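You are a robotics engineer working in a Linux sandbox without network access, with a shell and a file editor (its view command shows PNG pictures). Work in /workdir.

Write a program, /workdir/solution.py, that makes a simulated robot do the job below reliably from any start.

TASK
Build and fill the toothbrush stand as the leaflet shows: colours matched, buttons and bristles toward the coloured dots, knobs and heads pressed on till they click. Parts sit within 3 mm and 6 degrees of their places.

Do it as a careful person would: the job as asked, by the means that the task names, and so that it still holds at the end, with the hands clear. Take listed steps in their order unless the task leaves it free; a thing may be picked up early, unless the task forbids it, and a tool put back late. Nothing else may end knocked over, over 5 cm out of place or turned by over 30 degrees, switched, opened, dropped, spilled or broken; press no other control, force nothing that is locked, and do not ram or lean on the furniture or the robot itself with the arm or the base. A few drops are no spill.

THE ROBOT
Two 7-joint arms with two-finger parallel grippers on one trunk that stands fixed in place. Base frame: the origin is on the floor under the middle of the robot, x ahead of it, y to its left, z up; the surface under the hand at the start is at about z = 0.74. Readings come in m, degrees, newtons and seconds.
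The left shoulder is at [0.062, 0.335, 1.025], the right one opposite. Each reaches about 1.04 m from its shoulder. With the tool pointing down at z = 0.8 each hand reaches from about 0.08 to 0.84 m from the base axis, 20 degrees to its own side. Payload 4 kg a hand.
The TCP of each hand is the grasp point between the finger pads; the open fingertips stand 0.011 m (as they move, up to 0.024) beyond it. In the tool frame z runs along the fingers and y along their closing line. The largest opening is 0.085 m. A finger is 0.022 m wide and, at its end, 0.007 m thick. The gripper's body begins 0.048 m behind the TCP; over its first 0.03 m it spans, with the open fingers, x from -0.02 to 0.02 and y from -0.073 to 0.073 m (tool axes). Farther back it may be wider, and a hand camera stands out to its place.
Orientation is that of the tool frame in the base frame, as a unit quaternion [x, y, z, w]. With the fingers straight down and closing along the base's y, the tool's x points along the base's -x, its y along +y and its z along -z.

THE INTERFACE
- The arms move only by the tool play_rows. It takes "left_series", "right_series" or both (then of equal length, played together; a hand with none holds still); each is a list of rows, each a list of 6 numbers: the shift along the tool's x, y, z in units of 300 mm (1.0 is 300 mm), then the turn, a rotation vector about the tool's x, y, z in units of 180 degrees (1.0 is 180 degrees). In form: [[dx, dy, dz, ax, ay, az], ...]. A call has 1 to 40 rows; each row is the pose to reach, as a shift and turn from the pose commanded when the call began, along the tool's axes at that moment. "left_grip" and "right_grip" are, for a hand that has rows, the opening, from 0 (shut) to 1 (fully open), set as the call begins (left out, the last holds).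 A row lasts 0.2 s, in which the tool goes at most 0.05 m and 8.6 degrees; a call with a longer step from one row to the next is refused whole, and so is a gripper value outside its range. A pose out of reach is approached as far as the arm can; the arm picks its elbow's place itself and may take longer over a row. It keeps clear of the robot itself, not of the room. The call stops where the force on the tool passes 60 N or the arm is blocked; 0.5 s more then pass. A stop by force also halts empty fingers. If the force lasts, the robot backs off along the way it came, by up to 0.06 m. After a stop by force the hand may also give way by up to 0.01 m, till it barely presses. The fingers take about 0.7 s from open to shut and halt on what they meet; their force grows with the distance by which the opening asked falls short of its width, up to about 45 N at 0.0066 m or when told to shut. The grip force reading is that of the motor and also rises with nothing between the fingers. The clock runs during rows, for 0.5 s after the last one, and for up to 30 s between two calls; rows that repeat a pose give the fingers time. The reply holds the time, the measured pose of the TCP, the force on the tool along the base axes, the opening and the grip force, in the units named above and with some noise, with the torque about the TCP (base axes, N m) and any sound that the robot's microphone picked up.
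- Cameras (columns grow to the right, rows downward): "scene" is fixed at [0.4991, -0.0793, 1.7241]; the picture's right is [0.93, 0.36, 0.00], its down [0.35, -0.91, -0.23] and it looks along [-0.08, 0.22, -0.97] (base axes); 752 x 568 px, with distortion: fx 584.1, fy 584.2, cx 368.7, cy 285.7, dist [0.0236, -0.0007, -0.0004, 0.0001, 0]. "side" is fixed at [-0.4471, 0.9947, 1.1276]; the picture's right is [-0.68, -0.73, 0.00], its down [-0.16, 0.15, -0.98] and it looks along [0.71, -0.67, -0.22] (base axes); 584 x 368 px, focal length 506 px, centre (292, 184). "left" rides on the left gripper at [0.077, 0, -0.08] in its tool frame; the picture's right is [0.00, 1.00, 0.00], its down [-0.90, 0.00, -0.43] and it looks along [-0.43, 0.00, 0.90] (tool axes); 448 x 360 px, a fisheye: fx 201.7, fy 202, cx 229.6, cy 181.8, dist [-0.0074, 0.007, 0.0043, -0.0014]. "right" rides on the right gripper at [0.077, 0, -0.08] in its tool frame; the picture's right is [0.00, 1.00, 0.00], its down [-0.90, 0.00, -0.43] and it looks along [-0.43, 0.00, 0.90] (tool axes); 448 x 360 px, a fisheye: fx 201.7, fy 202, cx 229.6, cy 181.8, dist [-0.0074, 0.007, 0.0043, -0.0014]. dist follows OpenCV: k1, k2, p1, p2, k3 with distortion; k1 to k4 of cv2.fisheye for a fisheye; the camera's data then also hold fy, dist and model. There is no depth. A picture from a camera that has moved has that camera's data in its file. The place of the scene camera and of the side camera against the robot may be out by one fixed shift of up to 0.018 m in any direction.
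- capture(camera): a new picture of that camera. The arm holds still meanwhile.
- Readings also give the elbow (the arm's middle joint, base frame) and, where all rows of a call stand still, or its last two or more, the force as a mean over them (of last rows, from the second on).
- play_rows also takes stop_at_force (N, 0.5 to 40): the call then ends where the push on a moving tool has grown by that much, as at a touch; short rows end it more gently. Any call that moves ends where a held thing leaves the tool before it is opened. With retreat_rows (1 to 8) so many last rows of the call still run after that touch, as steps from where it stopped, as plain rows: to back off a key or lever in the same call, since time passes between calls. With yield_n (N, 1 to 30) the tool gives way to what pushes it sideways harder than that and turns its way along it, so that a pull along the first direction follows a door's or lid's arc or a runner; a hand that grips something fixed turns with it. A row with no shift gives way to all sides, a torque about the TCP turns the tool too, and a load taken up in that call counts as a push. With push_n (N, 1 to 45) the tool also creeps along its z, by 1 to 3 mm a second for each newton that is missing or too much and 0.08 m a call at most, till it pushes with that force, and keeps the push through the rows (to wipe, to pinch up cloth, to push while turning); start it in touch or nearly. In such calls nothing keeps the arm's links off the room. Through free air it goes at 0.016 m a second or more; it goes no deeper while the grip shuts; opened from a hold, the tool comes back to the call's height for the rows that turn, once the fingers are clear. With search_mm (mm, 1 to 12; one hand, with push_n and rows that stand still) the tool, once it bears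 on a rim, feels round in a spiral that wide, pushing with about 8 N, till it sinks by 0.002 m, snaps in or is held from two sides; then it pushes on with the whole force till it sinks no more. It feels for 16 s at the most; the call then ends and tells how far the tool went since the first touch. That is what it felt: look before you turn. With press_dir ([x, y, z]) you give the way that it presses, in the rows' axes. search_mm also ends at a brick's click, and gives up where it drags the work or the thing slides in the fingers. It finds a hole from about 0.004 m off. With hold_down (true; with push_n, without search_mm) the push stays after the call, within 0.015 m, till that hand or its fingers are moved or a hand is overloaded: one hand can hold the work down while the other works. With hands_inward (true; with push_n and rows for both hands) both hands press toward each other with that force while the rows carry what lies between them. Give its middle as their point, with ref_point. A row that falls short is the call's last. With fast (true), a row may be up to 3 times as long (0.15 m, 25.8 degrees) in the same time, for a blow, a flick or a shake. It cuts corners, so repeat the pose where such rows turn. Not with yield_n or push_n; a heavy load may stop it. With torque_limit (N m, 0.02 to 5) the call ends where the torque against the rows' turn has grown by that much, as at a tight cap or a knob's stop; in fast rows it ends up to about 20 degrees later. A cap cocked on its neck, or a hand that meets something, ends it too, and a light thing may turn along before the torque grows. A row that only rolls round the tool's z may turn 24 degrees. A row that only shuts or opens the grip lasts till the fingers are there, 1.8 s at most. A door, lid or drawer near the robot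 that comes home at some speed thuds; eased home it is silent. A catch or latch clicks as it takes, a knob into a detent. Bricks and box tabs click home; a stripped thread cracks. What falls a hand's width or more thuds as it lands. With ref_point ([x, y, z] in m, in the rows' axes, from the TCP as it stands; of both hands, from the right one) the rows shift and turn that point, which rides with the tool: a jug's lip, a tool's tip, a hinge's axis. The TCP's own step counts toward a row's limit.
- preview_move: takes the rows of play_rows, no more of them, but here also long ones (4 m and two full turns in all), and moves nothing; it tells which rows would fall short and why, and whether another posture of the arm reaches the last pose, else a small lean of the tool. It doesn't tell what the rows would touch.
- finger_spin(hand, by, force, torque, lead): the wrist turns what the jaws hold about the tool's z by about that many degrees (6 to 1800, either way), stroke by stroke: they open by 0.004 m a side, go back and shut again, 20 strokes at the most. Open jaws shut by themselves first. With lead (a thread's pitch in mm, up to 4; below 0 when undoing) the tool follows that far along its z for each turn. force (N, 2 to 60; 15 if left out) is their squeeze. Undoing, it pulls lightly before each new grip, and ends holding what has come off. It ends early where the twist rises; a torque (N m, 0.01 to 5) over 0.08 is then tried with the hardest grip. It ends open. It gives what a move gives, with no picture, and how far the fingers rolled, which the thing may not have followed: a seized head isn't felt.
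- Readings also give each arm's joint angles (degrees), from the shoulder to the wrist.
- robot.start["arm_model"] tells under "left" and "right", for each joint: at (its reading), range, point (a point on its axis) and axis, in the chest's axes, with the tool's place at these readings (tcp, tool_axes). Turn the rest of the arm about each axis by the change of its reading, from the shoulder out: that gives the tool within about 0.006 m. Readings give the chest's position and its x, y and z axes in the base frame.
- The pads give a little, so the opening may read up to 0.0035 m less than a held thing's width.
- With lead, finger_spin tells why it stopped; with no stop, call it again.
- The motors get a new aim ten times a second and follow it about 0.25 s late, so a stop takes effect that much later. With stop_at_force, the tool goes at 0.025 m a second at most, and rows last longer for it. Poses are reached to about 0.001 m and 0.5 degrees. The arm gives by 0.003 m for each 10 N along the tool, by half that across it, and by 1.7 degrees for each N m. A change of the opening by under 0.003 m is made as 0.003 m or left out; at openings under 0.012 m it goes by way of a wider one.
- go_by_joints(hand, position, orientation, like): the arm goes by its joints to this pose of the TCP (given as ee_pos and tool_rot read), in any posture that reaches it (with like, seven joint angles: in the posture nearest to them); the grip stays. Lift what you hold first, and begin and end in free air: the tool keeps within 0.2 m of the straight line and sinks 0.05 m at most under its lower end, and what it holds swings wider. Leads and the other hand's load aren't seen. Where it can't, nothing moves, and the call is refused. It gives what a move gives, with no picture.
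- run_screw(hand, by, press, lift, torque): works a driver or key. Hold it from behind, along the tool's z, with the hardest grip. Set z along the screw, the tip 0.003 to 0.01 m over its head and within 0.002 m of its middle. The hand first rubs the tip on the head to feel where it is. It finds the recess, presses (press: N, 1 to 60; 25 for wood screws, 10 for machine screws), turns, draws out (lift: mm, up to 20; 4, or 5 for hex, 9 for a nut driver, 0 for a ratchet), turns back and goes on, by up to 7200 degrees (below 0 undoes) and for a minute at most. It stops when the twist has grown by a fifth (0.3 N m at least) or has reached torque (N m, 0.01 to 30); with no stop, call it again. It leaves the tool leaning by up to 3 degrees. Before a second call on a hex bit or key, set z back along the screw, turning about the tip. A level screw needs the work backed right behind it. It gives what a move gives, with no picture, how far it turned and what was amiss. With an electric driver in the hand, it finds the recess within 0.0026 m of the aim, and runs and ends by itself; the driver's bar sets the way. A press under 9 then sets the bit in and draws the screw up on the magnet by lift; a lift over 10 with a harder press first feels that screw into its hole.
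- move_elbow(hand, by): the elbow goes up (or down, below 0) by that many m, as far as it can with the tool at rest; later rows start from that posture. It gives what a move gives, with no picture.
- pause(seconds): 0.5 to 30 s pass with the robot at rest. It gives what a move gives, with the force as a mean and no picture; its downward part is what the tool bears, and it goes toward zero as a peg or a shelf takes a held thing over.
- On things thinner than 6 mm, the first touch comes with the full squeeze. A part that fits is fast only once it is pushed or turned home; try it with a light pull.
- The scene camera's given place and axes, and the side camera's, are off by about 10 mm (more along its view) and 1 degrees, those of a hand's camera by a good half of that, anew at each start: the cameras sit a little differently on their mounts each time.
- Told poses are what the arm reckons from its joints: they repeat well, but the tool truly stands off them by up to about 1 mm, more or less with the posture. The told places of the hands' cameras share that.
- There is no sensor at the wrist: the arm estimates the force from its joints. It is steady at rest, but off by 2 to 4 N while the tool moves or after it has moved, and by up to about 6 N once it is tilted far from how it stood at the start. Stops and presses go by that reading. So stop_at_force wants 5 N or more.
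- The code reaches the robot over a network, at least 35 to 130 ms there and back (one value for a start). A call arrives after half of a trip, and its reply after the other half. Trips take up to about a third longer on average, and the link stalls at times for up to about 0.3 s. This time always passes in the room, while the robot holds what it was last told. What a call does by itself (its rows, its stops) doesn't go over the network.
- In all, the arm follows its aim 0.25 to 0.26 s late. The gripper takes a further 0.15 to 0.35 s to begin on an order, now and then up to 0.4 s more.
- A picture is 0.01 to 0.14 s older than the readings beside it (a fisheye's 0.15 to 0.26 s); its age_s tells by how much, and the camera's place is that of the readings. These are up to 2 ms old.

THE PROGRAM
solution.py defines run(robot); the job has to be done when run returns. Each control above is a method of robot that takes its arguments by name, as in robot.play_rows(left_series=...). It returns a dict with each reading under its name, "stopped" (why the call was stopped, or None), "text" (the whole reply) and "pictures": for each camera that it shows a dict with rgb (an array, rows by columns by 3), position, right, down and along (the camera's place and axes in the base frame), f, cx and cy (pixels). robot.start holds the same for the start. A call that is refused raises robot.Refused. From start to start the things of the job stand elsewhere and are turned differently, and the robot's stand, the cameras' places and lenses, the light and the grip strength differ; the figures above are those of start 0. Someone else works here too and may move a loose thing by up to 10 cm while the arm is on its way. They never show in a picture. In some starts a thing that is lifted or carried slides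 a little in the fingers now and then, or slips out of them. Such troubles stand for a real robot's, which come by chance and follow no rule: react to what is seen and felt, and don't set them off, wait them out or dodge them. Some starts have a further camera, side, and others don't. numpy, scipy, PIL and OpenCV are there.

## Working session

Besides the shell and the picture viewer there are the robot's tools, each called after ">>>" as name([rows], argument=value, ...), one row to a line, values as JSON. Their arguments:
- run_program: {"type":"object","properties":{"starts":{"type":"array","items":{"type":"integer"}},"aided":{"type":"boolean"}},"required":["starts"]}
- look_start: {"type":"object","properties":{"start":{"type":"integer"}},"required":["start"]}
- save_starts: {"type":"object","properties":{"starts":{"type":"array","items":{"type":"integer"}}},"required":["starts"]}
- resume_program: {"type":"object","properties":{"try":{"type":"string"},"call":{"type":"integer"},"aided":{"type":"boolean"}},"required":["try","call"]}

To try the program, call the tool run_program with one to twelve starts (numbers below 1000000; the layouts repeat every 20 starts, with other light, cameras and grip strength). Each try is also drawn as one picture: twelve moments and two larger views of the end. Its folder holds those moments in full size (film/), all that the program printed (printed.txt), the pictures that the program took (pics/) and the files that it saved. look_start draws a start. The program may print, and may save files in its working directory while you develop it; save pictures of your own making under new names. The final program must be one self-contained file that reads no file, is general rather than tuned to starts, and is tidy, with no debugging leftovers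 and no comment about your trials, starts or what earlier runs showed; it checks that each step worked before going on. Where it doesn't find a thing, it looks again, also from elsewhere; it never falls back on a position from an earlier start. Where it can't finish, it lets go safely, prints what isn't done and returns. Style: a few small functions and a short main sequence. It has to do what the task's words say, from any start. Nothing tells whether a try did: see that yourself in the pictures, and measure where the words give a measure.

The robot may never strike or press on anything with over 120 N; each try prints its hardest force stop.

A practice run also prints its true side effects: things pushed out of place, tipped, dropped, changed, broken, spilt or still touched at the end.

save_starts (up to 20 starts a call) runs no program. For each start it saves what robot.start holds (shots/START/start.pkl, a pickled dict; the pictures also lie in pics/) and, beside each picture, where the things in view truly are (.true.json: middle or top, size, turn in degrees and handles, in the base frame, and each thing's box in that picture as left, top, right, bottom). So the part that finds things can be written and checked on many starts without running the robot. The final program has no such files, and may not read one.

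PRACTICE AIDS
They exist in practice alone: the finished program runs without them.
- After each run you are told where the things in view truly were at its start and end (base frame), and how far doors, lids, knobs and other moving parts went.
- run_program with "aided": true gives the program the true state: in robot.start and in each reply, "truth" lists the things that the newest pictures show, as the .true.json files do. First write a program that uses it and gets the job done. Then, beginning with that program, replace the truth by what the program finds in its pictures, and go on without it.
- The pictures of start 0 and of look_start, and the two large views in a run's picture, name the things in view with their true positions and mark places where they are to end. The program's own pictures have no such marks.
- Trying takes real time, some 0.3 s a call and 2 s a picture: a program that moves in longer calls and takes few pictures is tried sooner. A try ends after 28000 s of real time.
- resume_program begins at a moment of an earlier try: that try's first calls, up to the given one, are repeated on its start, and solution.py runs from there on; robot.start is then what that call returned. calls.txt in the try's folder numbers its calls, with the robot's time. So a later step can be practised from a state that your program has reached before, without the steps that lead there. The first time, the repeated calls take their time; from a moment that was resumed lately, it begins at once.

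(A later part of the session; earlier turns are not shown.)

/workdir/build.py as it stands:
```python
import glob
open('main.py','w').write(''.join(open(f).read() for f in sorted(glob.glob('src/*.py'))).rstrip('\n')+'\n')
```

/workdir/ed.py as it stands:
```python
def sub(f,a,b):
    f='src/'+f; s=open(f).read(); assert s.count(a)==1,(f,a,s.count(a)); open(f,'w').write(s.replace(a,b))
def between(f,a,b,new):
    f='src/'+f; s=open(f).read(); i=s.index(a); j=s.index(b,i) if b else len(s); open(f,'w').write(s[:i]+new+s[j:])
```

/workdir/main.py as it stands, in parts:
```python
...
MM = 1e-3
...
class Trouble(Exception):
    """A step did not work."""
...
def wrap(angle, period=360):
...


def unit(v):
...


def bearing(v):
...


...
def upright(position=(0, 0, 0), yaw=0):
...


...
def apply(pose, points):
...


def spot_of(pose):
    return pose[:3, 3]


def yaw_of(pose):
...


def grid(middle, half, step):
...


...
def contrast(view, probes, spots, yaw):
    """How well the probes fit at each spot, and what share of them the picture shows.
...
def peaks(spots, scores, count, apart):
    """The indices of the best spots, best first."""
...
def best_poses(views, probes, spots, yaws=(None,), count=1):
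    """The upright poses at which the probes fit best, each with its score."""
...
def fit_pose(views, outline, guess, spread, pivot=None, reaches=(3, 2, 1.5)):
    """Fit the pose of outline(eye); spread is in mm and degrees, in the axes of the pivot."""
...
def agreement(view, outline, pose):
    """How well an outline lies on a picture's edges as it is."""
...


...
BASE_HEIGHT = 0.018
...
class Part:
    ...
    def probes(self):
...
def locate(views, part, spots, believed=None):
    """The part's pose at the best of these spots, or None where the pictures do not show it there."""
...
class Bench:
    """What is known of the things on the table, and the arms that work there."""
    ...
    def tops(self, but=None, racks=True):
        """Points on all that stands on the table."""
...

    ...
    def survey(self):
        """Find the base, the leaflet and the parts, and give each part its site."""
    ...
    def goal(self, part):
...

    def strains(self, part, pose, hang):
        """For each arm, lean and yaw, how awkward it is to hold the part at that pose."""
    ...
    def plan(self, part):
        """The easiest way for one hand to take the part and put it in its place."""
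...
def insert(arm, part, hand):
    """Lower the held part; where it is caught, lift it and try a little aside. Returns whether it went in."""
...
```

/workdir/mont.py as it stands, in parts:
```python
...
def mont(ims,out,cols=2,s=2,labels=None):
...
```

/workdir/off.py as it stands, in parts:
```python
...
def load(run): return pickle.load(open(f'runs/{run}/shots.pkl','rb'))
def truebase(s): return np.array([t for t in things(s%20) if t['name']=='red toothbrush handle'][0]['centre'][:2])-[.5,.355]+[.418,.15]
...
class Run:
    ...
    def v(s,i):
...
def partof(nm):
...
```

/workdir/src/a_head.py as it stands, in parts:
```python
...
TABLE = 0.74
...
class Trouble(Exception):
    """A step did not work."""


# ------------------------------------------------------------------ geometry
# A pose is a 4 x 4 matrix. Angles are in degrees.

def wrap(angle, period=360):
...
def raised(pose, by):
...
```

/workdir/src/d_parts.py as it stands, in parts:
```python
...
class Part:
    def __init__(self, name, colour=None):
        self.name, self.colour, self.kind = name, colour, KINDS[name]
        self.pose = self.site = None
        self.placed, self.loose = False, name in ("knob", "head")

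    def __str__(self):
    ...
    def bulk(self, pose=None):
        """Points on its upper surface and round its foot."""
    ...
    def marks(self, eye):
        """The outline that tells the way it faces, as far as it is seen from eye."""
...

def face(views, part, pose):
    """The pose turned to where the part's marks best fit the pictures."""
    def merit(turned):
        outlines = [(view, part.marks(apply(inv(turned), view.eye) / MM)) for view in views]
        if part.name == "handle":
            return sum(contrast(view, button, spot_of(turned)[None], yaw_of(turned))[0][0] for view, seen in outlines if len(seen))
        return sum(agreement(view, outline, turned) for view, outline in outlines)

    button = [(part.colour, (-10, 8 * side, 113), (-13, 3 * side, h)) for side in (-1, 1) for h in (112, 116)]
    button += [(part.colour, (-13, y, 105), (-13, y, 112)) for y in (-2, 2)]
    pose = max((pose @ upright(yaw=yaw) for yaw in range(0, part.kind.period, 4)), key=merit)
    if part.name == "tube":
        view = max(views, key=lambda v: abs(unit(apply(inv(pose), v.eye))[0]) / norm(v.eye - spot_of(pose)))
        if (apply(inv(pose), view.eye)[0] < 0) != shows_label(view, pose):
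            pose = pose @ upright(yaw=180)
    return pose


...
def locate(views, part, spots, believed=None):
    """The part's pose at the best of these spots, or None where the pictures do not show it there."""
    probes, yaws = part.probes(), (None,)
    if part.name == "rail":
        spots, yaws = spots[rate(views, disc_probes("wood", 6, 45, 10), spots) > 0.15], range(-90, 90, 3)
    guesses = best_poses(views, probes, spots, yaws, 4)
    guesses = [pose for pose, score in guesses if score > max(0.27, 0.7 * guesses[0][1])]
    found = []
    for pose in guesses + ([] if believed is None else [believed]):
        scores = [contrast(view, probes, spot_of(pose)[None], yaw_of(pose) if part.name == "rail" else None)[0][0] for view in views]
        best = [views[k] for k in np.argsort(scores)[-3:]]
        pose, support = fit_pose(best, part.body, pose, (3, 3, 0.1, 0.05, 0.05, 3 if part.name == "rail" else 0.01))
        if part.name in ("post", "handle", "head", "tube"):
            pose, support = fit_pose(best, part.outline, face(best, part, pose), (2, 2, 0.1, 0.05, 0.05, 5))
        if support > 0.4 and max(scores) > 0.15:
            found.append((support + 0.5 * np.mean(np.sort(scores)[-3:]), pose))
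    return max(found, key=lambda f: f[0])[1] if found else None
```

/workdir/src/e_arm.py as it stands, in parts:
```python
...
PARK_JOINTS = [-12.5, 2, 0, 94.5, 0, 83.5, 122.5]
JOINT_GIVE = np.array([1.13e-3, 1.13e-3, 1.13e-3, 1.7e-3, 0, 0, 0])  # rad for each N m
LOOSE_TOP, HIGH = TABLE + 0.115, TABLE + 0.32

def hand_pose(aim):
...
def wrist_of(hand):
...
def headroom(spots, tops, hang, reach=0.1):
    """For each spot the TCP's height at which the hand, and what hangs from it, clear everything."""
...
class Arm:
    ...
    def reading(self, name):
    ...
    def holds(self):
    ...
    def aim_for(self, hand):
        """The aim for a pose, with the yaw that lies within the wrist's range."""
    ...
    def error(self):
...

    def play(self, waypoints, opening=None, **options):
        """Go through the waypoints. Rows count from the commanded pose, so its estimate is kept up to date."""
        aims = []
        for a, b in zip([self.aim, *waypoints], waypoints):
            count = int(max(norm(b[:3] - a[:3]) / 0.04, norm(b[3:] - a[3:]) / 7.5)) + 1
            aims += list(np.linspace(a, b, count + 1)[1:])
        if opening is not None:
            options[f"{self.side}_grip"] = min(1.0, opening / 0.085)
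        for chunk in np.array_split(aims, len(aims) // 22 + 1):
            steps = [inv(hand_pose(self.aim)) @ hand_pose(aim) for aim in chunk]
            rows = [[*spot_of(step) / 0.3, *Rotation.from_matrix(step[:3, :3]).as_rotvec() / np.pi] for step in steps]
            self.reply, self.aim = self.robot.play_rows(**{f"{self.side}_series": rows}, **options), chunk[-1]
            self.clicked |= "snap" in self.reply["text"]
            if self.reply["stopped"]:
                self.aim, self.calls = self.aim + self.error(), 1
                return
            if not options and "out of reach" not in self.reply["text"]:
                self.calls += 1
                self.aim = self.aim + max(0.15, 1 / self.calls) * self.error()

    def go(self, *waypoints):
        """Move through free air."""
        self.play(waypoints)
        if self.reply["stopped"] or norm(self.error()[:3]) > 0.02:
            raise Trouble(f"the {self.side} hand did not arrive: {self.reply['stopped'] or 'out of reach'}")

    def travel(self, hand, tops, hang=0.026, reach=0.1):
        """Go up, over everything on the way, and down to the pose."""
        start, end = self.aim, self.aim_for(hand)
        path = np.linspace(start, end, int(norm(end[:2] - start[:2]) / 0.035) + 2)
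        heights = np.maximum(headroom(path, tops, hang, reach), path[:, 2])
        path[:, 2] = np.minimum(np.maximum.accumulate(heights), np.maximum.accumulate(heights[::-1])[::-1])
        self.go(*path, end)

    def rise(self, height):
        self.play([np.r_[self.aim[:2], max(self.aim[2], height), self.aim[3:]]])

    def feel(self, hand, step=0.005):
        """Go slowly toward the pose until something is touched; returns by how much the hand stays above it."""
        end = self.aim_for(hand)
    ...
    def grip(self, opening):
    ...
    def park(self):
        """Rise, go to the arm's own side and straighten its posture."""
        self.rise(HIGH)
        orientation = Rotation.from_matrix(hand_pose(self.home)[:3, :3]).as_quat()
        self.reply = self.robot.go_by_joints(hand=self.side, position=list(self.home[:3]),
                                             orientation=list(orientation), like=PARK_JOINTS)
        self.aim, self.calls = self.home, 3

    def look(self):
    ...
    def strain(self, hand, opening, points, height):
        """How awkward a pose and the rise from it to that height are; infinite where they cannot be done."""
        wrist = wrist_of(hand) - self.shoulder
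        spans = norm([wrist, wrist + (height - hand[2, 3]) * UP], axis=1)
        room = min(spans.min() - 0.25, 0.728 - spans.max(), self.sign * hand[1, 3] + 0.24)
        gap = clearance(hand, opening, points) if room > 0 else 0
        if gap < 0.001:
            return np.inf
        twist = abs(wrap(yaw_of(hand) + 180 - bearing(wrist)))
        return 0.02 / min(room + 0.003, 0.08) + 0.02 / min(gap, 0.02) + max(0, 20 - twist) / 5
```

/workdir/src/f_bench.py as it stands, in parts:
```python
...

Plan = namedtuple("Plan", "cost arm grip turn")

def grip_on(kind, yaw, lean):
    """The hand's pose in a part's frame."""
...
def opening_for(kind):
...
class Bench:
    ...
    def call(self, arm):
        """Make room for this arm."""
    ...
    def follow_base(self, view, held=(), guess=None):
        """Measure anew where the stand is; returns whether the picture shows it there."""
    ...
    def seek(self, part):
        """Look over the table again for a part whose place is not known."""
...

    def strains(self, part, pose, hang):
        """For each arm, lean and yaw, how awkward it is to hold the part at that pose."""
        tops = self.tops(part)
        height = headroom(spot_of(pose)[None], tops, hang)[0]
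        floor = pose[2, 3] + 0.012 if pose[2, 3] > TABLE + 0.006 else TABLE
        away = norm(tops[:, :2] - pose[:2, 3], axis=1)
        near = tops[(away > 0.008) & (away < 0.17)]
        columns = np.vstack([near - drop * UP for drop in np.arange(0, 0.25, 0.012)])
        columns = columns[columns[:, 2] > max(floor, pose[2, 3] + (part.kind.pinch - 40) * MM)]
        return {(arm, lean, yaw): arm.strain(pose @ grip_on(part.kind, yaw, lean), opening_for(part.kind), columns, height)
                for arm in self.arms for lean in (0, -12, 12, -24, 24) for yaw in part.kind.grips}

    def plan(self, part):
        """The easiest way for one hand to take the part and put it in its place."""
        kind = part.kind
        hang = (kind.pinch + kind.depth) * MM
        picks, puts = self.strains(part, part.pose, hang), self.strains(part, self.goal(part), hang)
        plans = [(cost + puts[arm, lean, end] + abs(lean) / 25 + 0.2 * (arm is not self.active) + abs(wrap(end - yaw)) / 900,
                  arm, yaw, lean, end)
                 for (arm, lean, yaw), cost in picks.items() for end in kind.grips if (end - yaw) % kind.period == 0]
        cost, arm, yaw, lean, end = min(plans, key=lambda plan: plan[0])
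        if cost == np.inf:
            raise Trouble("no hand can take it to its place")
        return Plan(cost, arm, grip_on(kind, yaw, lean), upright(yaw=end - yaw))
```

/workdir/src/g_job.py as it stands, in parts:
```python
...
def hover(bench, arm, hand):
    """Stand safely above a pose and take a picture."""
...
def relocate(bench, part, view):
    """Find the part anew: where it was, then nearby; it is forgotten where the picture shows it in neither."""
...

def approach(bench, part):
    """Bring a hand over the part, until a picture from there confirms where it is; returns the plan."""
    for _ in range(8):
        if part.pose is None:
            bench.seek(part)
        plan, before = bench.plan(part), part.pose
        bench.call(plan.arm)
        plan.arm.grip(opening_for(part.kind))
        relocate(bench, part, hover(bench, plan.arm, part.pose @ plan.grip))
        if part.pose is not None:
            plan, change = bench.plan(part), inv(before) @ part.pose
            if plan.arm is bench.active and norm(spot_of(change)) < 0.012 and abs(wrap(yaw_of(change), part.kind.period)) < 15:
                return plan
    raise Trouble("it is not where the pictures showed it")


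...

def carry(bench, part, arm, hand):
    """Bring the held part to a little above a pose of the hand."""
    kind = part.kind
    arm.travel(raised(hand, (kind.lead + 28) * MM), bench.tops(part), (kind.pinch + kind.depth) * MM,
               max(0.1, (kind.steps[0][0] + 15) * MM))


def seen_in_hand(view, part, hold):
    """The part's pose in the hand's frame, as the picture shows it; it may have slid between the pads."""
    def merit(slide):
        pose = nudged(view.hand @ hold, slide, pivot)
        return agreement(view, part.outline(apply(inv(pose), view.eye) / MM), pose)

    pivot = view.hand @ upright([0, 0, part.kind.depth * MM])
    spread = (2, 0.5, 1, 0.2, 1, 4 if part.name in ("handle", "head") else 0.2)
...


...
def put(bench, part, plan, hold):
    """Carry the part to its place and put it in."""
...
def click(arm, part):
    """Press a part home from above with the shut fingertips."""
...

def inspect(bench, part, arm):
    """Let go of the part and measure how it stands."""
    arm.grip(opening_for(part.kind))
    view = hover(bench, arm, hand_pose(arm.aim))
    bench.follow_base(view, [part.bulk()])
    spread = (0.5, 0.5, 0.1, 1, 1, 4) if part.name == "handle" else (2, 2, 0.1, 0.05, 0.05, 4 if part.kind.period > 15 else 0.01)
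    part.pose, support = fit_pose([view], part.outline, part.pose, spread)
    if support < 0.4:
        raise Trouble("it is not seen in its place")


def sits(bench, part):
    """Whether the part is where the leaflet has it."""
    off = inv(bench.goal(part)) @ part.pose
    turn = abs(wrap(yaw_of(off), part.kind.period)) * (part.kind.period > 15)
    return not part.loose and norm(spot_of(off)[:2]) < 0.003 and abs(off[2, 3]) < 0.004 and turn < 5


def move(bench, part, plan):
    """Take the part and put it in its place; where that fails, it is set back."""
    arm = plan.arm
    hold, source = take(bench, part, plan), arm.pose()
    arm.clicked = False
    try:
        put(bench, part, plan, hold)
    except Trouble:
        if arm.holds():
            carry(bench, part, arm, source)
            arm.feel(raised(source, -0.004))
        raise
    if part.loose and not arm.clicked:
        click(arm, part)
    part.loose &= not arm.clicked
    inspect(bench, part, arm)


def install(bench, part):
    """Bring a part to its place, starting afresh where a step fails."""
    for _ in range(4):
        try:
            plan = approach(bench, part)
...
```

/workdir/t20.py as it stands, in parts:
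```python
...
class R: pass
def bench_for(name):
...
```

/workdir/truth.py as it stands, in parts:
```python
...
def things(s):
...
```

```bash
cd /workdir && python - <<'E'
from ed import *
# --- reach handling
between('e_arm.py','    def play(self','    def rise(self','''    def play(self, waypoints, opening=None, **options):
        """Go through the waypoints. Rows count from the commanded pose, so its estimate is kept up to date."""
        aims = []
        for a, b in zip([self.aim, *waypoints], waypoints):
            count = int(max(norm(b[:3] - a[:3]) / 0.04, norm(b[3:] - a[3:]) / 7.5)) + 1
            aims += list(np.linspace(a, b, count + 1)[1:])
        if opening is not None:
            options[f"{self.side}_grip"] = min(1.0, opening / 0.085)
        for chunk in np.array_split(aims, len(aims) // 22 + 1):
            steps = [inv(hand_pose(self.aim)) @ hand_pose(aim) for aim in chunk]
            rows = [[*spot_of(step) / 0.3, *Rotation.from_matrix(step[:3, :3]).as_rotvec() / np.pi] for step in steps]
            self.reply, self.aim = self.robot.play_rows(**{f"{self.side}_series": rows}, **options), chunk[-1]
            self.clicked |= "snap" in self.reply["text"]
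            if self.reply["stopped"] or "out of reach" in self.reply["text"]:
                self.aim, self.calls = self.aim + self.error(), 1
                return
            if not options:
                self.calls += 1
                self.aim = self.aim + max(0.15, 1 / self.calls) * np.clip(self.error(), -ERROR_MOST, ERROR_MOST)

    def go(self, *waypoints):
        """Move through free air."""
        self.play(waypoints)
        if self.reply["stopped"] or norm(spot_of(self.pose()) - waypoints[-1][:3]) > 0.008:
            raise Trouble(f"the {self.side} hand did not arrive: {self.reply['stopped'] or 'out of reach'}")

    def travel(self, hand, tops, hang=0.026, reach=0.1):
        """Go up, over everything on the way, and down to the pose; the way bends to stay within reach."""
        start, end = self.aim, self.aim_for(hand)
        path = np.linspace(start, end, int(max(norm(end[:2] - start[:2]) / 0.035, abs(end[3] - start[3]) / 30)) + 2)
        for _ in range(5):
            for aim in path[1:-1]:
                wrist = wrist_of(hand_pose(aim)) - self.shoulder
                aim[:2] += unit(wrist[:2]) * (np.clip(norm(wrist), SPANS[0] + 0.015, SPANS[1] - 0.015) - norm(wrist))
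            heights = np.maximum(headroom(path, tops, hang, reach), path[:, 2])
            path[:, 2] = np.minimum(np.maximum.accumulate(heights), np.maximum.accumulate(heights[::-1])[::-1])
        self.go(*path, end)

''')
sub('e_arm.py','LOOSE_TOP, HIGH =','SPANS = (0.245, 0.728)  # from the shoulder to the wrist\nERROR_MOST = np.array([0.008, 0.008, 0.008, 1, 1, 1])\nLOOSE_TOP, HIGH =')
sub('e_arm.py','spans.min() - 0.25, 0.728 - spans.max()','spans.min() - SPANS[0], SPANS[1] - spans.max()')
# --- facing of the handle
between('d_parts.py','def face(','    if part.name == "tube":\n        view','''def face(views, part, pose):
    """The pose turned to where the part's marks best fit the pictures."""
    turns = [pose @ upright(yaw=yaw) for yaw in range(0, part.kind.period, 4)]
    if part.name == "handle":
        button = [(part.colour, plain, (-12.4, 0, 113.5)) for plain in ((-11.2, 0, 125), (-12.5, 0, 94))]
        signs = [sum(contrast(view, button, spot_of(pose)[None], yaw_of(turned))[0][0] - 0.2 for view in views
                     if abs(wrap(bearing(spot_of(pose) - view.eye) - yaw_of(turned))) < 60) for turned in turns]
        merits = sum(np.roll(signs, k) * (1 - abs(k) / 10) for k in range(-5, 6))
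    else:
        merits = [sum(agreement(view, part.marks(apply(inv(turned), view.eye) / MM), turned) for view in views) for turned in turns]
    pose = turns[np.argmax(merits)]
''')
E
cat > t24.py <<'E'
from off import *
import sys
for name in sys.argv[1:]:
    r=Run(name); out=[]
    for e in r.ev:
        if 'handle.outline' in e[0] and e[5]=='locate':
            p=partof(e[0]); V=[r.v(i) for i in e[1]]
            if (e[0],e[1]) in [o[:2] for o in out]: continue
            f=face(V,p,upright(e[3][:3,3],0)); g,s=fit_pose(V,p.outline,f,(2,2,.1,.05,.05,5))
            out.append((e[0],e[1],'%s%s%s %.0f>%.0f(%.0f)'%(e[0][0],len(V),'' if len(V)>1 else ':%d'%e[1][0],yaw_of(f),yaw_of(g),yaw_of(e[3]))))
    print(name,', '.join(o[2] for o in out[:18]))
E
python t24.py 019_start3 020_start{1,4,5,6,7,8}; python - <<'E'
import os; os.chdir('/workdir')
import sys; sys.path.insert(0,'.')
from truth import *
print([(t['name'],t['yaw']+90) for t in things(0) if 'handle' in t['name']])
E
```

```text
019_start3 r3 28>30(29), r3 24>30(24), r3 28>28(29), g3 -28>-23(-20), g3 140>145(6), b3 16>12(13), b3 16>12(13), p3 -8>-9(-4), p3 -12>-6(-2), r1:51 28>31(-3), r1:52 116>108(104), r1:53 148>137(124), g1:56 -24>-25(-26), b1:59 -16>-28(132), p1:62 92>109(102)
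020_start1 r3 28>25(24), g3 -28>-22(-23), g3 136>144(16), g3 -28>-22(-22), b3 16>11(10), p3 -8>-8(-7), r1:51 28>28(3), g1:54 -24>-26(-26), b1:57 12>11(14), p1:60 -4>-7(-9)
020_start4 r3 28>25(25), r3 24>32(29), g3 -28>-24(-24), g3 -32>-26(-25), g3 -32>-26(1), b3 12>12(10), b3 16>14(13), p3 -12>-8(-8), r1:51 28>29(-4), r1:52 28>31(31), r1:53 28>31(8), r1:54 -12>-12(-7), r1:55 28>30(2), r1:56 128>115(-30), r1:57 24>29(6), r1:58 132>139(-5), r1:59 28>29(6), r1:60 -20>-30(-11)
020_start5 r3 28>31(29), r3 28>32(31), g3 -24>-22(-22), b3 16>12(11), p3 -8>-9(3), r1:51 144>129(-13), g1:54 32>14(24), b1:57 -20>-23(-11), p1:60 -8>-6(-6)
020_start6 r3 28>30(30), r3 28>31(30), g3 -24>-24(-24), g3 -28>-27(-26), b3 16>11(10), p3 -8>-9(-4), p3 -12>-9(-9), r1:53 148>131(-10), g1:56 -24>-26(-27), b1:59 116>110(-29), p1:62 100>121(109)
020_start7 r3 28>30(31), r3 24>32(25), g3 -28>-22(-21), g3 -28>-24(-24), g3 128>144(138), b3 12>11(11), b3 16>10(10), p3 -8>-9(-9), r1:51 28>30(5), r1:52 132>133(2), r1:53 28>30(-1), g1:56 24>38(17), b1:59 12>11(-19), p1:62 100>99(111)
020_start8 r3 24>33(33), r3 24>34(30), g3 -28>-22(-22), b3 16>13(13), p3 -8>-8(-7), p3 -12>-8(-6), r1:51 28>30(30), g1:54 -4>-7(-8), b1:57 12>11(11), p1:60 -8>-8(-17)
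[('blue toothbrush handle', 12.0), ('green toothbrush handle', -25.0), ('purple toothbrush handle', -8.0), ('red toothbrush handle', 30.0)]
```

```bash
cd /workdir && cat > t24.py <<'E'
from off import *
import sys
TY=dict(red=30,green=-25,blue=12,purple=-8)
for name in sys.argv[1:]:
    r=Run(name); out=[]; seen=set(); s=int(name.split('start')[1])
    for e in r.ev:
        if 'handle.outline' in e[0] and e[5]=='locate' and len(e[1])==1 and e[1][0] not in seen:
            seen.add(e[1][0]); p=partof(e[0]); V=[r.v(e[1][0])]
            t=[t for t in things(s%20) if t['name']==p.colour+' toothbrush handle'][0]; c=np.r_[t['centre'][:2],e[3][2,3]]
            g=locate(V,p,grid(c,.008,.002),upright(c+[.002,-.002,0],0)); g2=locate(V,p,grid(c,.03,.004))
            out.append('%s%d@%.0f '%(e[0][0],e[1][0],wrap(bearing(c-V[0].eye)-TY[p.colour]))+' '.join('-' if x is None else '%.1f/%.0f'%(norm(x[:2,3]-c[:2])*1e3,wrap(yaw_of(x)-TY[p.colour])) for x in (g,g2)))
    print(name,', '.join(out[:9]))
E
python t24.py 019_start3 020_start{1,4,5,6,7,8}
```

```text
019_start3 r51@34 0.8/-38 0.7/1, r52@3 1.0/-0 1.1/-0, r53@36 0.7/2 0.7/2, g56@-19 1.1/-0 1.2/-0, b59@36 0.9/1 0.9/1, p62@39 1.2/2 1.2/2
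020_start1 r51@39 0.9/-2 0.9/-2, g54@-14 0.8/-1 0.8/-1, b57@42 0.5/-1 0.5/-1, p60@44 0.5/1 0.5/1
020_start4 r51@37 1.0/-2 1.0/-2, r52@9 1.3/1 1.3/1, r53@43 1.3/1 1.3/1, r54@20 1.2/-0 1.2/-0, r55@42 1.4/0 1.4/0, r56@15 1.1/-1 1.1/-1, r57@41 1.1/-1 1.1/-1, r58@19 0.8/1 0.8/1, r59@42 1.1/-1 1.1/-1
020_start5 r51@33 0.9/-0 1.0/0, g54@-24 0.7/-2 0.7/-2, b57@31 1.4/0 1.4/0, p60@43 1.1/1 1.1/2
020_start6 r53@36 0.4/-1 0.4/-1, g56@-24 1.3/-1 1.3/-1, b59@33 0.8/0 0.8/0, p62@38 1.3/1 1.2/1
020_start7 r51@40 0.2/-0 0.2/-0, r52@16 0.4/0 0.4/0, r53@40 0.3/-28 0.3/-0, g56@-35 1.3/0 1.3/0, b59@39 0.3/-1 0.3/-1, p62@40 0.3/-2 0.3/-1
020_start8 r51@41 1.2/-0 1.2/-0, g54@-18 2.2/-1 2.2/-1, b57@39 1.3/-2 1.3/-1, p60@39 1.6/-0 1.6/0
```

```bash
cd /workdir && cat > t25.py <<'E'
from off import *
TY=dict(red=30,green=-25,blue=12,purple=-8)
ims=[]
for name,i in (('019_start3',51),('020_start7',53)):
    r=Run(name); s=int(name.split('start')[1]); p=Part('handle','red'); v=r.v(i)
    t=[t for t in things(s%20) if t['name']==p.colour+' toothbrush handle'][0]; c=np.r_[t['centre'][:2],.7443]
    for g in [x for x,_ in best_poses([v],p.probes(),grid(c,.008,.002),(None,),4)]+[upright(c+[.002,-.002,0],0)]:
        a,s1=fit_pose([v],p.body,g,(3,3,.1,.05,.05,.01)); f=face([v],p,a); b,s2=fit_pose([v],p.outline,f,(2,2,.1,.05,.05,5))
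        print((g[:3,3]-c)*1e3,(a[:3,3]-c)*1e3,'%.2f'%s1,'%.0f'%yaw_of(f),(b[:3,3]-c)*1e3,'%.0f %.2f'%(yaw_of(b),s2))
E
python t25.py
```

```text
[ 0. -4.  0.] [-0.23 -1.94  0.  ] 0.76 4 [0.69 0.39 0.01] -2 0.88
[4. 2. 0.] [0.88 0.37 0.  ] 0.86 28 [0.7  0.31 0.01] 31 0.90
[-6. -8.  0.] [-4.06 -8.58 -0.01] 0.41 -8 [-3.55 -8.75 -0.01] -16 0.40
[-4.  2.  0.] [-3.24  0.72 -0.  ] 0.32 8 [0.65 0.4  0.01] -2 0.81
[ 2. -2.  0.] [0.82 0.36 0.  ] 0.86 28 [0.69 0.32 0.01] 31 0.89
[ 0. -4.  0.] [-1.02 -2.41 -0.  ] 0.70 12 [-0.22 -0.23  0.01] 8 0.81
[0. 4. 0.] [-0.37 -0.11  0.  ] 0.75 28 [-0.25 -0.15  0.  ] 30 0.83
[-6. -8.  0.] [-4.01 -9.87 -0.01] 0.38 0 [-2.62 -9.44 -0.01] -13 0.44
[8. 6. 0.] [9.68 7.15 0.  ] 0.15 28 [9.62 7.45 0.  ] 30 0.14
[ 2. -2.  0.] [ 0.61 -0.96 -0.01] 0.41 24 [-0.27 -0.17 -0.  ] 29 0.84
```

```bash
cd /workdir && python - <<'E'
from ed import *
sub('d_parts.py','''        if part.name in ("post", "handle", "head", "tube"):
            pose, support''','''        for _ in range(2 * (part.name in ("post", "handle", "head", "tube"))):
            pose, support''')
E
python t24.py 019_start3 020_start7
cat > syn.py <<'E'
from t20 import *
import copy,os
def base0():
    if not os.path.exists('syn.pkl'):
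        s,b=bench_for('019_start3'); b.survey()
        pickle.dump((b.base,b.leaflet,b.racks,[(p.pose,p.site) for p in b.parts]),open('syn.pkl','wb'))
    return pickle.load(open('syn.pkl','rb'))
def synth(s):
    B,L,K,P=base0(); r=R(); r.start=pickle.load(open(f'shots/{s}/start.pkl','rb')); b=Bench(r)
    d=np.r_[truebase(s)-truebase(3),0]; b.base=upright(d)@B; b.leaflet=[x+d for x in L]; b.racks=[x+d for x in K]; T=things(s); used=[]
    for p,(pose,site) in zip(b.parts,P):
        p.pose=upright(d)@pose; p.site=site
        if p.kind.rack: continue
        nm={'tube':'toothpaste'}.get(p.name,p.name); tr=[x for x in T if x['name'].endswith(nm) and (p.colour is None or x['name'].startswith(p.colour)) and x not in used]
        x=max(tr,key=lambda x:x['centre'][1]); used.append(x); p.pose=upright([*x['centre'][:2],TABLE],x['yaw']+90 if p.kind.period>15 else 0)
    for a in b.arms: a.aim=a.home
    return b
def show(b,p,pl):
    a=pl.arm.aim_for(p.pose@pl.grip); e=pl.arm.aim_for(b.goal(p)@pl.turn@pl.grip)
    return '%s%s %.1f%s%.0f>%.0f/%.0f'%(str(p)[0],p.name[:3],pl.cost,pl.arm.side[0],a[3],e[3],a[4])
if __name__=='__main__':
    rng=np.random.default_rng(0); N=int(sys.argv[1])
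    for s in map(int,sys.argv[2:]):
        b=synth(s); out=[]
        for p in b.parts:
            home=p.pose; bad=[]
            for k in range(N*(not p.kind.rack)*(p.name in('rail','beaker','timer','tube'))):
                while 1:
                    a=rng.uniform(0,6.3); p.pose=upright(rng.uniform(.05,.1)*np.array([np.cos(a),np.sin(a),0]))@home
                    if cKDTree(b.tops(p)[:,:2]).query(p.bulk()[:,:2])[0].min()>.012: break
                try: b.plan(p)
                except Trouble: bad.append('(%.0f,%.0f)'%tuple(p.pose[:2,3]*1e3))
            p.pose=home
            if bad: out.append(f'{p} moved NOPLAN '+''.join(bad))
            try:
                pl=b.plan(p); b.active=pl.arm
                if pl.cost>5.5: out.append(show(b,p,pl))
                p.pose=b.goal(p)@pl.turn
            except Trouble: out.append(f'{p} NOPLAN'); p.pose=b.goal(p)
        print(s,'base',b.base[:2,3]*1e3,', '.join(out),flush=True)
E
python syn.py 0 0; (time python syn.py 4 $(seq 0 9) > o1) 2>&1 | grep real & python syn.py 4 $(seq 10 19) > o2; wait; cat o1 o2
```

```text
019_start3 r51@34 0.7/1 0.7/1, r52@3 1.0/-0 1.0/-0, r53@36 0.7/2 0.7/2, g56@-19 1.2/-0 1.2/-0, b59@36 0.8/0 0.8/1, p62@39 1.3/2 1.3/1
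020_start7 r51@40 0.3/0 0.3/-1, r52@16 0.4/0 0.4/0, r53@40 0.3/-0 0.3/-0, g56@-35 1.4/-0 1.4/-0, b59@39 0.3/-0 0.3/-0, p62@40 0.3/-1 0.3/-1
0 base [418.01 149.49] ghea 8.5l20>0/0
real	0m36.528s
0 base [418.01 149.49] ghea 8.5l20>0/0, tube moved NOPLAN (527,81)
1 base [468.01 -50.51] rcup 5.6l270>270/-24, ghea 8.2r-340>0/0
2 base [418.01  49.49] ghan 5.9l317>-20/-24, ghea 8.2r-160>-180/-0
3 base [418.01  49.49] ghan 5.9l317>-20/-24, ghea 8.2r-160>-180/-0
4 base [418.01  -0.51] ghea 8.2r-160>-180/-0
5 base [418.01 -50.51] ghea 8.2r-340>0/0
6 base [418.01  -0.51] ghea 8.2r-160>-180/-0, tube moved NOPLAN (191,-399), ttub 6.3r-315>0/-12
7 base [518.01  99.49] rhea 5.6r-176>-180/0, ghea 10.6r-160>-180/12
8 base [418.01  -0.51] ghea 8.2r-160>-180/-0
9 base [468.01  -0.51] kkno 7.2r-315>-315/-24, ghan 5.6l317>-20/-24, ghea 8.3r-160>-180/-0
10 base [468.01  -0.51] rail moved NOPLAN (363,106), ghan 5.6l317>-20/-24, ghea 8.3r-160>-180/-0
11 base [468.01  -0.51] ghan 5.6l317>-20/-24, ghea 8.3r-160>-180/-0, tube moved NOPLAN (257,-259)(323,-336)
12 base [468.01  -0.51] ghan 5.6l317>-20/-24, ghea 8.3r-160>-180/-0, bhea 5.7r-15>0/-12, tube moved NOPLAN (675,-225)(596,-125)
13 base [418.01  49.49] blue cup NOPLAN, ghan 5.9l317>-20/-24, ghea 8.2r-160>-180/-0, purple head NOPLAN
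14 base [468.01  -0.51] ghan 5.6l317>-20/-24, ghea 8.3r-160>-180/-0, tube moved NOPLAN (728,-219)
15 base [518.01 -50.51] gcup 13.9l135>105/24, phan 5.8l11>20/-24, ghea 8.3r-160>-180/-0, tube moved NOPLAN (695,-345)(789,-362), tube NOPLAN
16 base [418.01  -0.51] ghea 8.2r-160>-180/-0
17 base [518.01 -50.51] phan 5.8l11>20/-24, ghea 8.3r-160>-180/-0, timer moved NOPLAN (613,-107)(627,-52)
18 base [418.01 149.49] rail moved NOPLAN (237,314), kkno 9.1r-15>-15/12, ghea 8.5l20>0/0
19 base [418.01 149.49] ghea 8.5l20>0/0
```

```bash
cd /workdir && cat > t26.py <<'E'
from syn import *
def diag(s,name,xy=None):
    b=synth(s)
    for p in b.parts:
        if str(p)==name: break
        p.pose=b.goal(p)
    if xy: p.pose[:2,3]=np.array(xy)/1e3
    hang=(p.kind.pinch+p.kind.depth)*MM
    print(s,name,p.pose[:2,3]*1e3,'%.0f'%yaw_of(p.pose),'near:',[(str(q),int(1e3*norm(q.pose[:2,3]-p.pose[:2,3]))) for q in b.parts if q is not p and norm(q.pose[:2,3]-p.pose[:2,3])<.1],'leaflet %.0f'%(norm(b.leaflet[0][:,:2]-p.pose[:2,3],axis=1).min()*1e3))
    for nm,pose in (('pick',p.pose),('put',b.goal(p))):
        S=b.strains(p,pose,hang); ok=sorted((c,a.side[0],l,y) for (a,l,y),c in S.items() if c<np.inf)
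        print('   ',nm,len(ok),' '.join('%.1f%s%d/%d'%o for o in ok[:12]))
for a in [(13,'blue cup'),(13,'purple head'),(15,'tube'),(0,'tube',(527,81)),(6,'tube',(191,-399)),(10,'rail',(363,106)),(11,'tube',(257,-259)),(11,'tube',(323,-336)),(12,'tube',(675,-225)),(14,'tube',(728,-219)),(17,'timer',(613,-107)),(18,'rail',(237,314)),(15,'green cup'),(0,'green head')]: diag(*a)
E
python t26.py
```

```text
13 blue cup [653. 237.] 0 near: [] leaflet 3
    pick 0 
    put 124 1.2l-12/-75 1.2l-12/90 1.2l0/-105 1.2l0/-90 1.2l0/-75 1.2l0/75 1.2l0/90 1.2l0/105 1.2l12/-90 1.2l12/75 1.2l12/90 1.2l12/105
13 purple head [ 505.51 -296.95] -30 near: [('tube', 62)] leaflet 211
    pick 0 
    put 20 2.5l0/0 2.5l0/180 2.5r0/0 2.5r0/180 3.1r-12/180 3.1r12/0 3.1l-12/0 3.1l12/180 3.1r-12/0 3.1r12/180 3.1l-12/180 3.1l12/0
15 tube [ 720. -430.] -146 near: [] leaflet 206
    pick 6 1.2r-24/180 1.2r24/0 1.3r-12/180 1.3r12/0 2.1r0/0 2.1r0/180
    put 4 1.3l-24/0 1.3r-24/0 1.3l-12/0 1.3r-12/0
0 tube [527.  81.] 70 near: [('red cup', 84), ('purple cup', 73), ('post', 93), ('knob', 93), ('red handle', 84), ('purple handle', 73), ('red head', 84), ('purple head', 73)] leaflet 100
    pick 8 7.7l0/0 7.7l0/180 9.1l-24/180 9.1l24/0 9.3l-12/180 9.3l12/0 9.6r0/0 9.6r0/180
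    put 4 1.3r-24/0 1.3l-12/0 1.3r-12/0 1.4l-24/0
6 tube [ 191. -399.] 45 near: [] leaflet 490
    pick 0 
    put 4 1.3l-24/0 1.3r-24/0 1.3l-12/0 1.3r-12/0
10 rail [363. 106.] -2 near: [] leaflet 314
    pick 0 
    put 20 1.2l-24/-90 1.2l-12/-90 1.2l-12/90 1.2l0/-90 1.2l0/90 1.2l12/-90 1.2l12/90 1.2l24/90 1.2r-24/90 1.2r-12/-90 1.2r-12/90 1.2r0/-90
11 tube [ 257. -259.] 8 near: [] leaflet 428
    pick 4 1.2r-24/180 1.4r-12/180 3.6r12/0 3.8r24/0
    put 4 1.3l-24/0 1.3r-24/0 1.3l-12/0 1.3r-12/0
11 tube [ 323. -336.] 8 near: [] leaflet 389
    pick 6 1.2r-24/180 1.2r-12/180 1.4r0/180 3.6r0/0 3.7r12/0 4.0r24/0
    put 4 1.3l-24/0 1.3r-24/0 1.3l-12/0 1.3r-12/0
12 tube [ 675. -225.] -177 near: [] leaflet 51
    pick 6 1.2r12/0 1.2r24/0 1.5r0/0 3.6r-24/180 3.8r-12/180 4.1r0/180
    put 4 1.3l-24/0 1.3r-24/0 1.3l-12/0 1.3r-12/0
14 tube [ 728. -219.] -79 near: [] leaflet 45
    pick 0 
    put 4 1.3l-24/0 1.3r-24/0 1.3l-12/0 1.3r-12/0
17 timer [ 613. -107.] 0 near: [('red cup', 66), ('purple cup', 62), ('post', 92), ('rail', 81), ('knob', 92), ('red handle', 66), ('purple handle', 62), ('red head', 66), ('purple head', 62)] leaflet 114
    pick 1 11.3r-12/165
    put 20 1.2l-24/0 1.2r-24/0 1.3r-12/0 1.4l-12/0 1.5l-24/-15 1.5r-24/-15 1.5l-24/15 1.5r-12/-15 1.6l-12/-15 1.6l-12/15 2.7l-24/-30 2.7r-24/-30
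18 rail [237. 314.] 6 near: [] leaflet 390
    pick 0 
    put 18 1.2l-24/-90 1.2l-24/90 1.2l-12/-90 1.2l-12/90 1.2l0/-90 1.2l0/90 1.2l12/-90 1.2l12/90 1.2l24/-90 1.2l24/90 1.2r-24/90 1.2r-12/90
15 green cup [732. 202.] 0 near: [] leaflet 7
    pick 4 11.7l24/135 16.3l-24/-60 16.3l24/120 19.3l24/165
    put 132 1.2l-24/-105 1.2l-24/-90 1.2l-24/-75 1.2l-12/-105 1.2l-12/-90 1.2l-12/-75 1.2l0/-105 1.2l0/-90 1.2l0/-75 1.2l0/75 1.2l0/90 1.2l0/105
0 green head [ 505.81 -149.03] 20 near: [('blue head', 48), ('purple head', 47)] leaflet 174
    pick 18 5.7r0/180 6.0r-12/180 6.0l0/0 6.0l0/180 6.4r12/180 6.5l-12/0 6.5l12/180 7.2l-12/180 7.2l12/0 9.3r0/0 9.6r12/0 9.9r-12/0
    put 16 2.5l0/0 2.5l0/180 3.1l-12/0 3.1l-12/180 3.1l12/180 3.3r-12/0 3.3r12/180 3.3l12/0 3.8l-24/180 3.8l-24/0 3.8l24/180 3.8r-24/0
```

```bash
cd /workdir && python - <<'E'
import cv2,numpy as np
from mont import mont
ims=[cv2.imread(f'shots/{s}/pics/000_scene.png') for s in (13,15)]
mont(ims,'v/a.png',cols=2,s=1,labels=['13','15'])
E
python t20.py s 014_start{0,1,2,3,4} 020_start{5,6,7,8} 014_start9 | grep leaflet; python -c "
from off import *
print([ (s,(truebase(s)*1e3).round()) for s in range(10)])"
```

```text
014_start0 15.6s leaflet [632.33  85.03 744.87]
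014_start1 15.2s leaflet [702.39 -87.3  746.3 ]
014_start2 15.8s leaflet [649.38  25.99 744.97]
014_start3 15.8s leaflet [627.17  80.03 743.96]
014_start4 16.9s leaflet [636.9  -69.39 744.11]
020_start5 17.7s leaflet [642.52 -84.25 745.19]
020_start6 19.0s leaflet [642.19  40.2  744.36]
020_start7 17.7s leaflet [712.98  51.94 744.69]
020_start8 18.0s leaflet [630.44  27.86 743.09]
014_start9 16.8s leaflet [689.58  12.13 745.93]
[(0, array([418., 150.])), (1, array([468., -50.])), (2, array([418.,  50.])), (3, array([418.,  50.])), (4, array([418.,   0.])), (5, array([418., -50.])), (6, array([418.,   0.])), (7, array([518., 100.])), (8, array([418.,   0.])), (9, array([468.,   0.]))]
```

View /workdir/v/a.png

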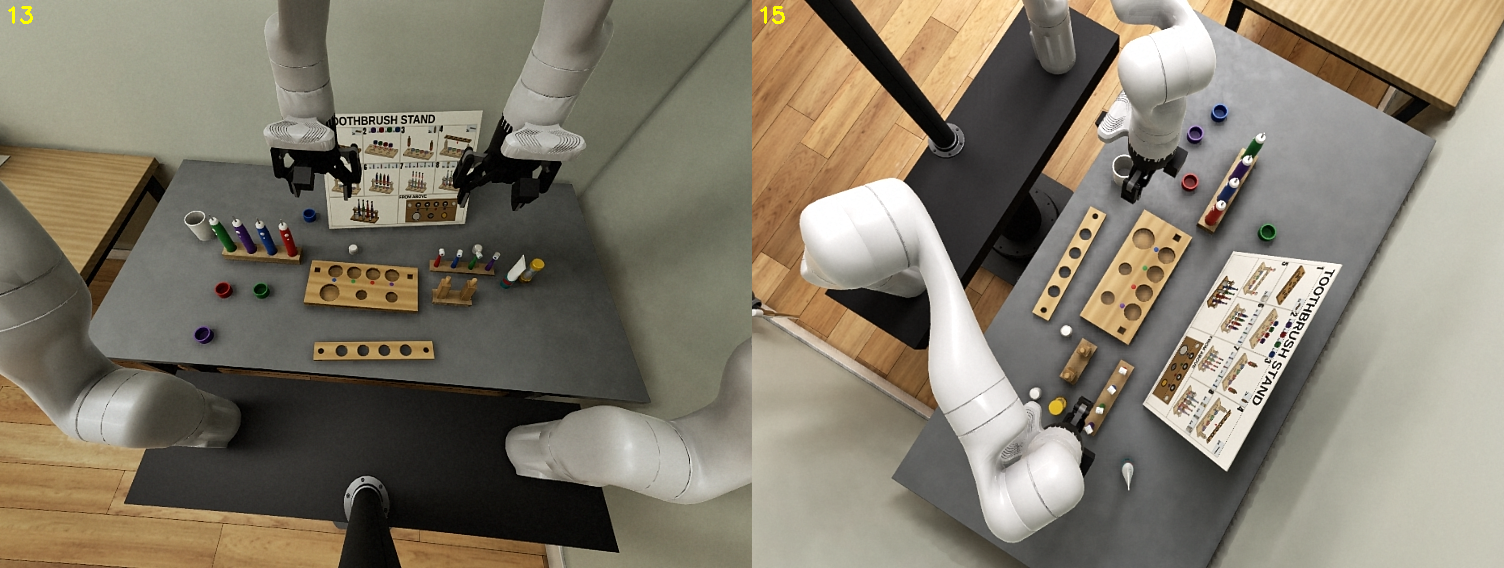

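```bash
cd /workdir && python - <<'E'
from ed import *
sub('f_bench.py','Plan = namedtuple("Plan", "cost arm grip turn")','LEANS = (0, -8, 8, -16, 16, -24, 24, -32, 32)\n\nPlan = namedtuple("Plan", "cost arm grip turn")')
sub('f_bench.py','for lean in (0, -12, 12, -24, 24) for yaw','for lean in LEANS for yaw')
sub('f_bench.py','''    def strains(self, part, pose, hang):
        """For each arm, lean and yaw, how awkward it is to hold the part at that pose."""
        tops = self.tops(part)
        height = headroom(spot_of(pose)[None], tops, hang)[0]
''','''    def strains(self, part, pose):
        """For each arm, lean and yaw, how awkward it is to hold the part at that pose."""
        tops = self.tops(part)
        height = headroom(spot_of(pose)[None], tops, (part.kind.pinch + part.kind.depth) * MM)[0]
''')
between('f_bench.py','    def plan(self, part):',None,'''    def plan(self, part, source, goal):
        """The easiest way for one hand to take the part from one pose to another, or None."""
        kind, picks, puts = part.kind, self.strains(part, source), self.strains(part, goal)
        plans = [(cost + puts[arm, lean, end] + abs(lean) / 25 + abs(wrap(end - yaw)) / 900
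                  + 0.2 * (arm is not self.active) + part.failed.count(arm), arm, yaw, lean, end)
                 for (arm, lean, yaw), cost in picks.items() for end in kind.grips if (end - yaw) % kind.period == 0]
        cost, arm, yaw, lean, end = min(plans, key=lambda plan: plan[0])
        return Plan(cost, arm, grip_on(kind, yaw, lean), upright(yaw=end - yaw)) if cost < np.inf else None

    def spare_place(self, part):
        """A free place on the table to which the part can be taken, and from there to its own; or None."""
        spots = grid([0.44, 0, self.base[2, 3] - BASE_HEIGHT], (0.12, 0.44), 0.04)
        room = cKDTree(self.tops()[:, :2]).query(spots[:, :2])[0] - part.kind.steps[0][0] * MM
        for place in (upright(spots[k]) for k in peaks(spots, room, 8, 0.1) if room[k] > 0.04):
            if self.plan(part, part.pose, place) and self.plan(part, place, self.goal(part)):
                return place
        return None


''')
sub('d_parts.py','''        self.placed, self.loose = False, name in ("knob", "head")
''','''        self.placed, self.loose, self.failed = False, name in ("knob", "head"), []
''')
sub('a_head.py','''    """A step did not work."""
''','''    """A step did not work."""


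class Blocked(Trouble):
    """No hand can take a part to where it is to go."""
''')
sub('e_arm.py','''            self.reply, self.aim = self.robot.play_rows(**{f"{self.side}_series": rows}, **options), chunk[-1]
''','''            self.reply, self.aim = self.order("play_rows", **{f"{self.side}_series": rows}, **options), chunk[-1]
''')
sub('e_arm.py','''        self.reply = self.robot.go_by_joints(hand=self.side, position=list(self.home[:3]),
                                             orientation=list(orientation), like=PARK_JOINTS)
''','''        self.reply = self.order("go_by_joints", hand=self.side, position=list(self.home[:3]),
                                orientation=list(orientation), like=PARK_JOINTS)
''')
sub('e_arm.py','''    def play(self, waypoints''','''    def order(self, control, **arguments):
        try:
            return getattr(self.robot, control)(**arguments)
        except self.robot.Refused as refusal:
            raise Trouble(f"{control} is refused: {refusal}") from refusal

    def play(self, waypoints''')

between('g_job.py','def approach(','def carry(','''def approach(bench, part, goal):
    """Bring a hand over the part, until a picture from there confirms where it is; returns the plan."""
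    before = None
    for _ in range(9):
        if part.pose is None:
            bench.seek(part)
            before = None
        plan = bench.plan(part, part.pose, goal)
        if plan is None:
            raise Blocked("no hand can take it to its place")
        if before is not None and plan.arm is bench.active:
            change = inv(before) @ part.pose
            if norm(spot_of(change)) < 0.012 and abs(wrap(yaw_of(change), part.kind.period)) < 15:
                return plan
        before = part.pose
        bench.call(plan.arm)
        plan.arm.grip(opening_for(part.kind))
        relocate(bench, part, hover(bench, plan.arm, part.pose @ plan.grip))
    raise Trouble("it is not where the pictures showed it")


def take(bench, part, plan):
    """Go down, see that the part stands between the fingers and grip it; returns its pose in the hand's frame."""
    arm, hand = plan.arm, part.pose @ plan.grip
    hover_at = raised(hand, arm.aim[2] - hand[2, 3])
    arm.travel(hover_at, bench.tops(), 0.02)
    if arm.feel(hand) > 0.003 and arm.feel(hand) > 0.003:
        raise Trouble("something is in the fingers' way")
    pose, support = fit_pose([arm.look()], part.outline, part.pose, (1.5, 1.5, 0.1, 0.05, 0.05, 1))
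    if support < 0.4:
        raise Trouble("it is not between the fingers")
    part.pose = pose
    arm.grip(0.0335 if part.name == "tube" else 0)
    if abs(arm.reading("width") - part.kind.width * MM) > (0.0062 if part.name == "tube" else 0.003):
        raise Trouble("the fingers missed it")
    hold = inv(arm.pose()) @ part.pose
    hold[1, 3] = 0
    return hold


''')
sub('g_job.py','''    hover_at = raised(hand, arm.aim[2] - hand[2, 3])
    arm.travel(hover_at, bench.tops(), 0.02)
''','''    arm.travel(raised(hand, arm.aim[2] - hand[2, 3]), bench.tops(), 0.02)
''')
sub('g_job.py','''def seen_in_hand(''','''def set_down(bench, part, arm, hand):
    """Stand the held part on the table, or in its rack, with the hand at that pose."""
    carry(bench, part, arm, hand)
    arm.feel(raised(hand, -0.004))
    arm.grip(opening_for(part.kind))


def make_way(bench, part):
    """Set the part, or else a neighbour that keeps the hands from it, down on a free place."""
    free = [other for other in bench.parts if other.pose is not None and not (other.placed or other.kind.rack)]
    free.sort(key=lambda other: (other is not part, norm(spot_of(other.pose) - spot_of(part.pose)) - other.kind.pinch * MM))
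    for other in free[:3]:
        place = bench.spare_place(other)
        if place is not None:
            plan = approach(bench, other, place)
            set_down(bench, other, plan.arm, place @ plan.turn @ inv(take(bench, other, plan)))
            other.pose = place @ plan.turn
            return


def seen_in_hand(''')
between('g_job.py','def inspect(',None,'''def inspect(bench, part, arm):
    """Let go of the part and measure how it stands; a handle and its head may lean about the handle's foot."""
    arm.grip(opening_for(part.kind))
    view = hover(bench, arm, hand_pose(arm.aim))
    bench.follow_base(view, [part.bulk()])
    spread = (0.5, 0.5, 0.1, 1, 1, 4) if part.name in ("handle", "head") else (2, 2, 0.1, 0.05, 0.05, 4 if part.kind.period > 15 else 0.01)
    foot = raised(part.pose, -0.14 * (part.name == "head"))
    part.pose, support = fit_pose([view], part.outline, part.pose, spread, foot)
    if support < 0.4:
        raise Trouble("it is not seen in its place")


def sits(bench, part):
    """Whether the part is where the leaflet has it."""
    off = inv(bench.goal(part)) @ part.pose
    turn = abs(wrap(yaw_of(off), part.kind.period)) * (part.kind.period > 15)
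    return not part.loose and norm(spot_of(off)[:2]) < 0.003 and abs(off[2, 3]) < 0.004 and turn < 5


def move(bench, part, plan):
    """Take the part and put it in its place; where that fails, it is set back."""
    arm = plan.arm
    hold, source = take(bench, part, plan), arm.pose()
    arm.clicked = False
    try:
        put(bench, part, plan, hold)
    except Trouble:
        part.failed.append(arm)
        if arm.holds():
            set_down(bench, part, arm, source)
        raise
    if part.loose and not arm.clicked:
        click(arm, part)
    part.loose &= not arm.clicked
    part.placed = arm.clicked
    inspect(bench, part, arm)


def let_go(arm, part):
    """Open the hand; what it still holds is first lowered until it stands."""
    if arm.holds():
        hand = hand_pose(arm.aim)
        arm.feel(raised(hand, TABLE + (part.kind.pinch + part.kind.depth - 10) * MM - hand[2, 3]))
    arm.grip(max(opening_for(part.kind), arm.reading("width") + 0.012))


def install(bench, part):
    """Bring a part to its place, starting afresh where a step fails."""
    for _ in range(5):
        try:
            try:
                plan = approach(bench, part, bench.goal(part))
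            except Blocked:
                make_way(bench, part)
                continue
            if not sits(bench, part):
                move(bench, part, plan)
            part.placed |= sits(bench, part)
        except Trouble as trouble:
            print(f"{part}: {trouble}")
            let_go(bench.active, part)
        if part.placed:
            return
    raise Trouble(f"the {part} does not get to its place")


def run(robot):
    bench = Bench(robot)
    try:
        bench.survey()
        for part in bench.parts:
            install(bench, part)
    except Trouble as trouble:
        print(f"Stopped: {trouble}. Not done: {', '.join(str(part) for part in bench.parts if not part.placed)}")
    bench.active.rise(HIGH)
''')
E
cat > t27.py <<'E'
from off import *
import sys
for name in sys.argv[1:]:
    r=Run(name); out=[]
    for e in r.ev:
        if 'head.outline' in e[0] and e[5]=='inspect':
            p=partof(e[0]); v=r.v(e[1][0]); g=e[2]
            f,s=fit_pose([v],p.outline,g,(0.5,0.5,0.1,1,1,4),raised(g,-.14)); t=Rotation.from_matrix(f[:3,:3]).as_euler('ZYX',degrees=True)
            out.append('%s%d %.0f>%.0f (%.1f %.1f) s%.2f'%(e[0][0],e[1][0],yaw_of(e[3]),*t,s))
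    print(name,', '.join(out))
E
python t27.py 019_start3 020_start{1,5,6,7,8}
```

```text
019_start3 
020_start1 r65 -1>-1 (0.0 0.2) s0.87, g68 2>2 (-0.0 0.2) s0.96, b71 7>1 (-0.1 0.7) s0.91, b74 -1>-1 (0.1 0.1) s0.89, p77 -1>-1 (0.3 0.0) s0.93
020_start5 r65 3>3 (-0.4 -0.0) s0.88, g68 -3>-1 (-0.2 -0.1) s0.84, b71 -1>-1 (-0.2 -0.1) s0.85, p74 8>1 (-0.0 0.6) s0.85, p77 -0>-0 (-0.8 0.1) s0.87
020_start6 r67 2>2 (-0.4 0.4) s0.90, g70 5>5 (-0.4 -0.1) s0.80, b73 -4>-1 (-0.1 -0.1) s0.70, p76 2>0 (0.2 0.4) s0.88
020_start7 r67 -1>-1 (0.3 0.2) s0.94, g70 1>2 (-0.5 -0.1) s0.74, b73 8>6 (-0.1 0.5) s0.67, b83 -2>-1 (-0.1 0.7) s0.71, p86 -5>-4 (0.1 -0.2) s0.77
020_start8 r65 -2>-1 (-0.3 -0.1) s0.94, g68 1>-7 (-0.1 -0.7) s0.73, b71 4>4 (0.2 0.2) s0.83, p74 6>1 (0.2 0.4) s0.88
```

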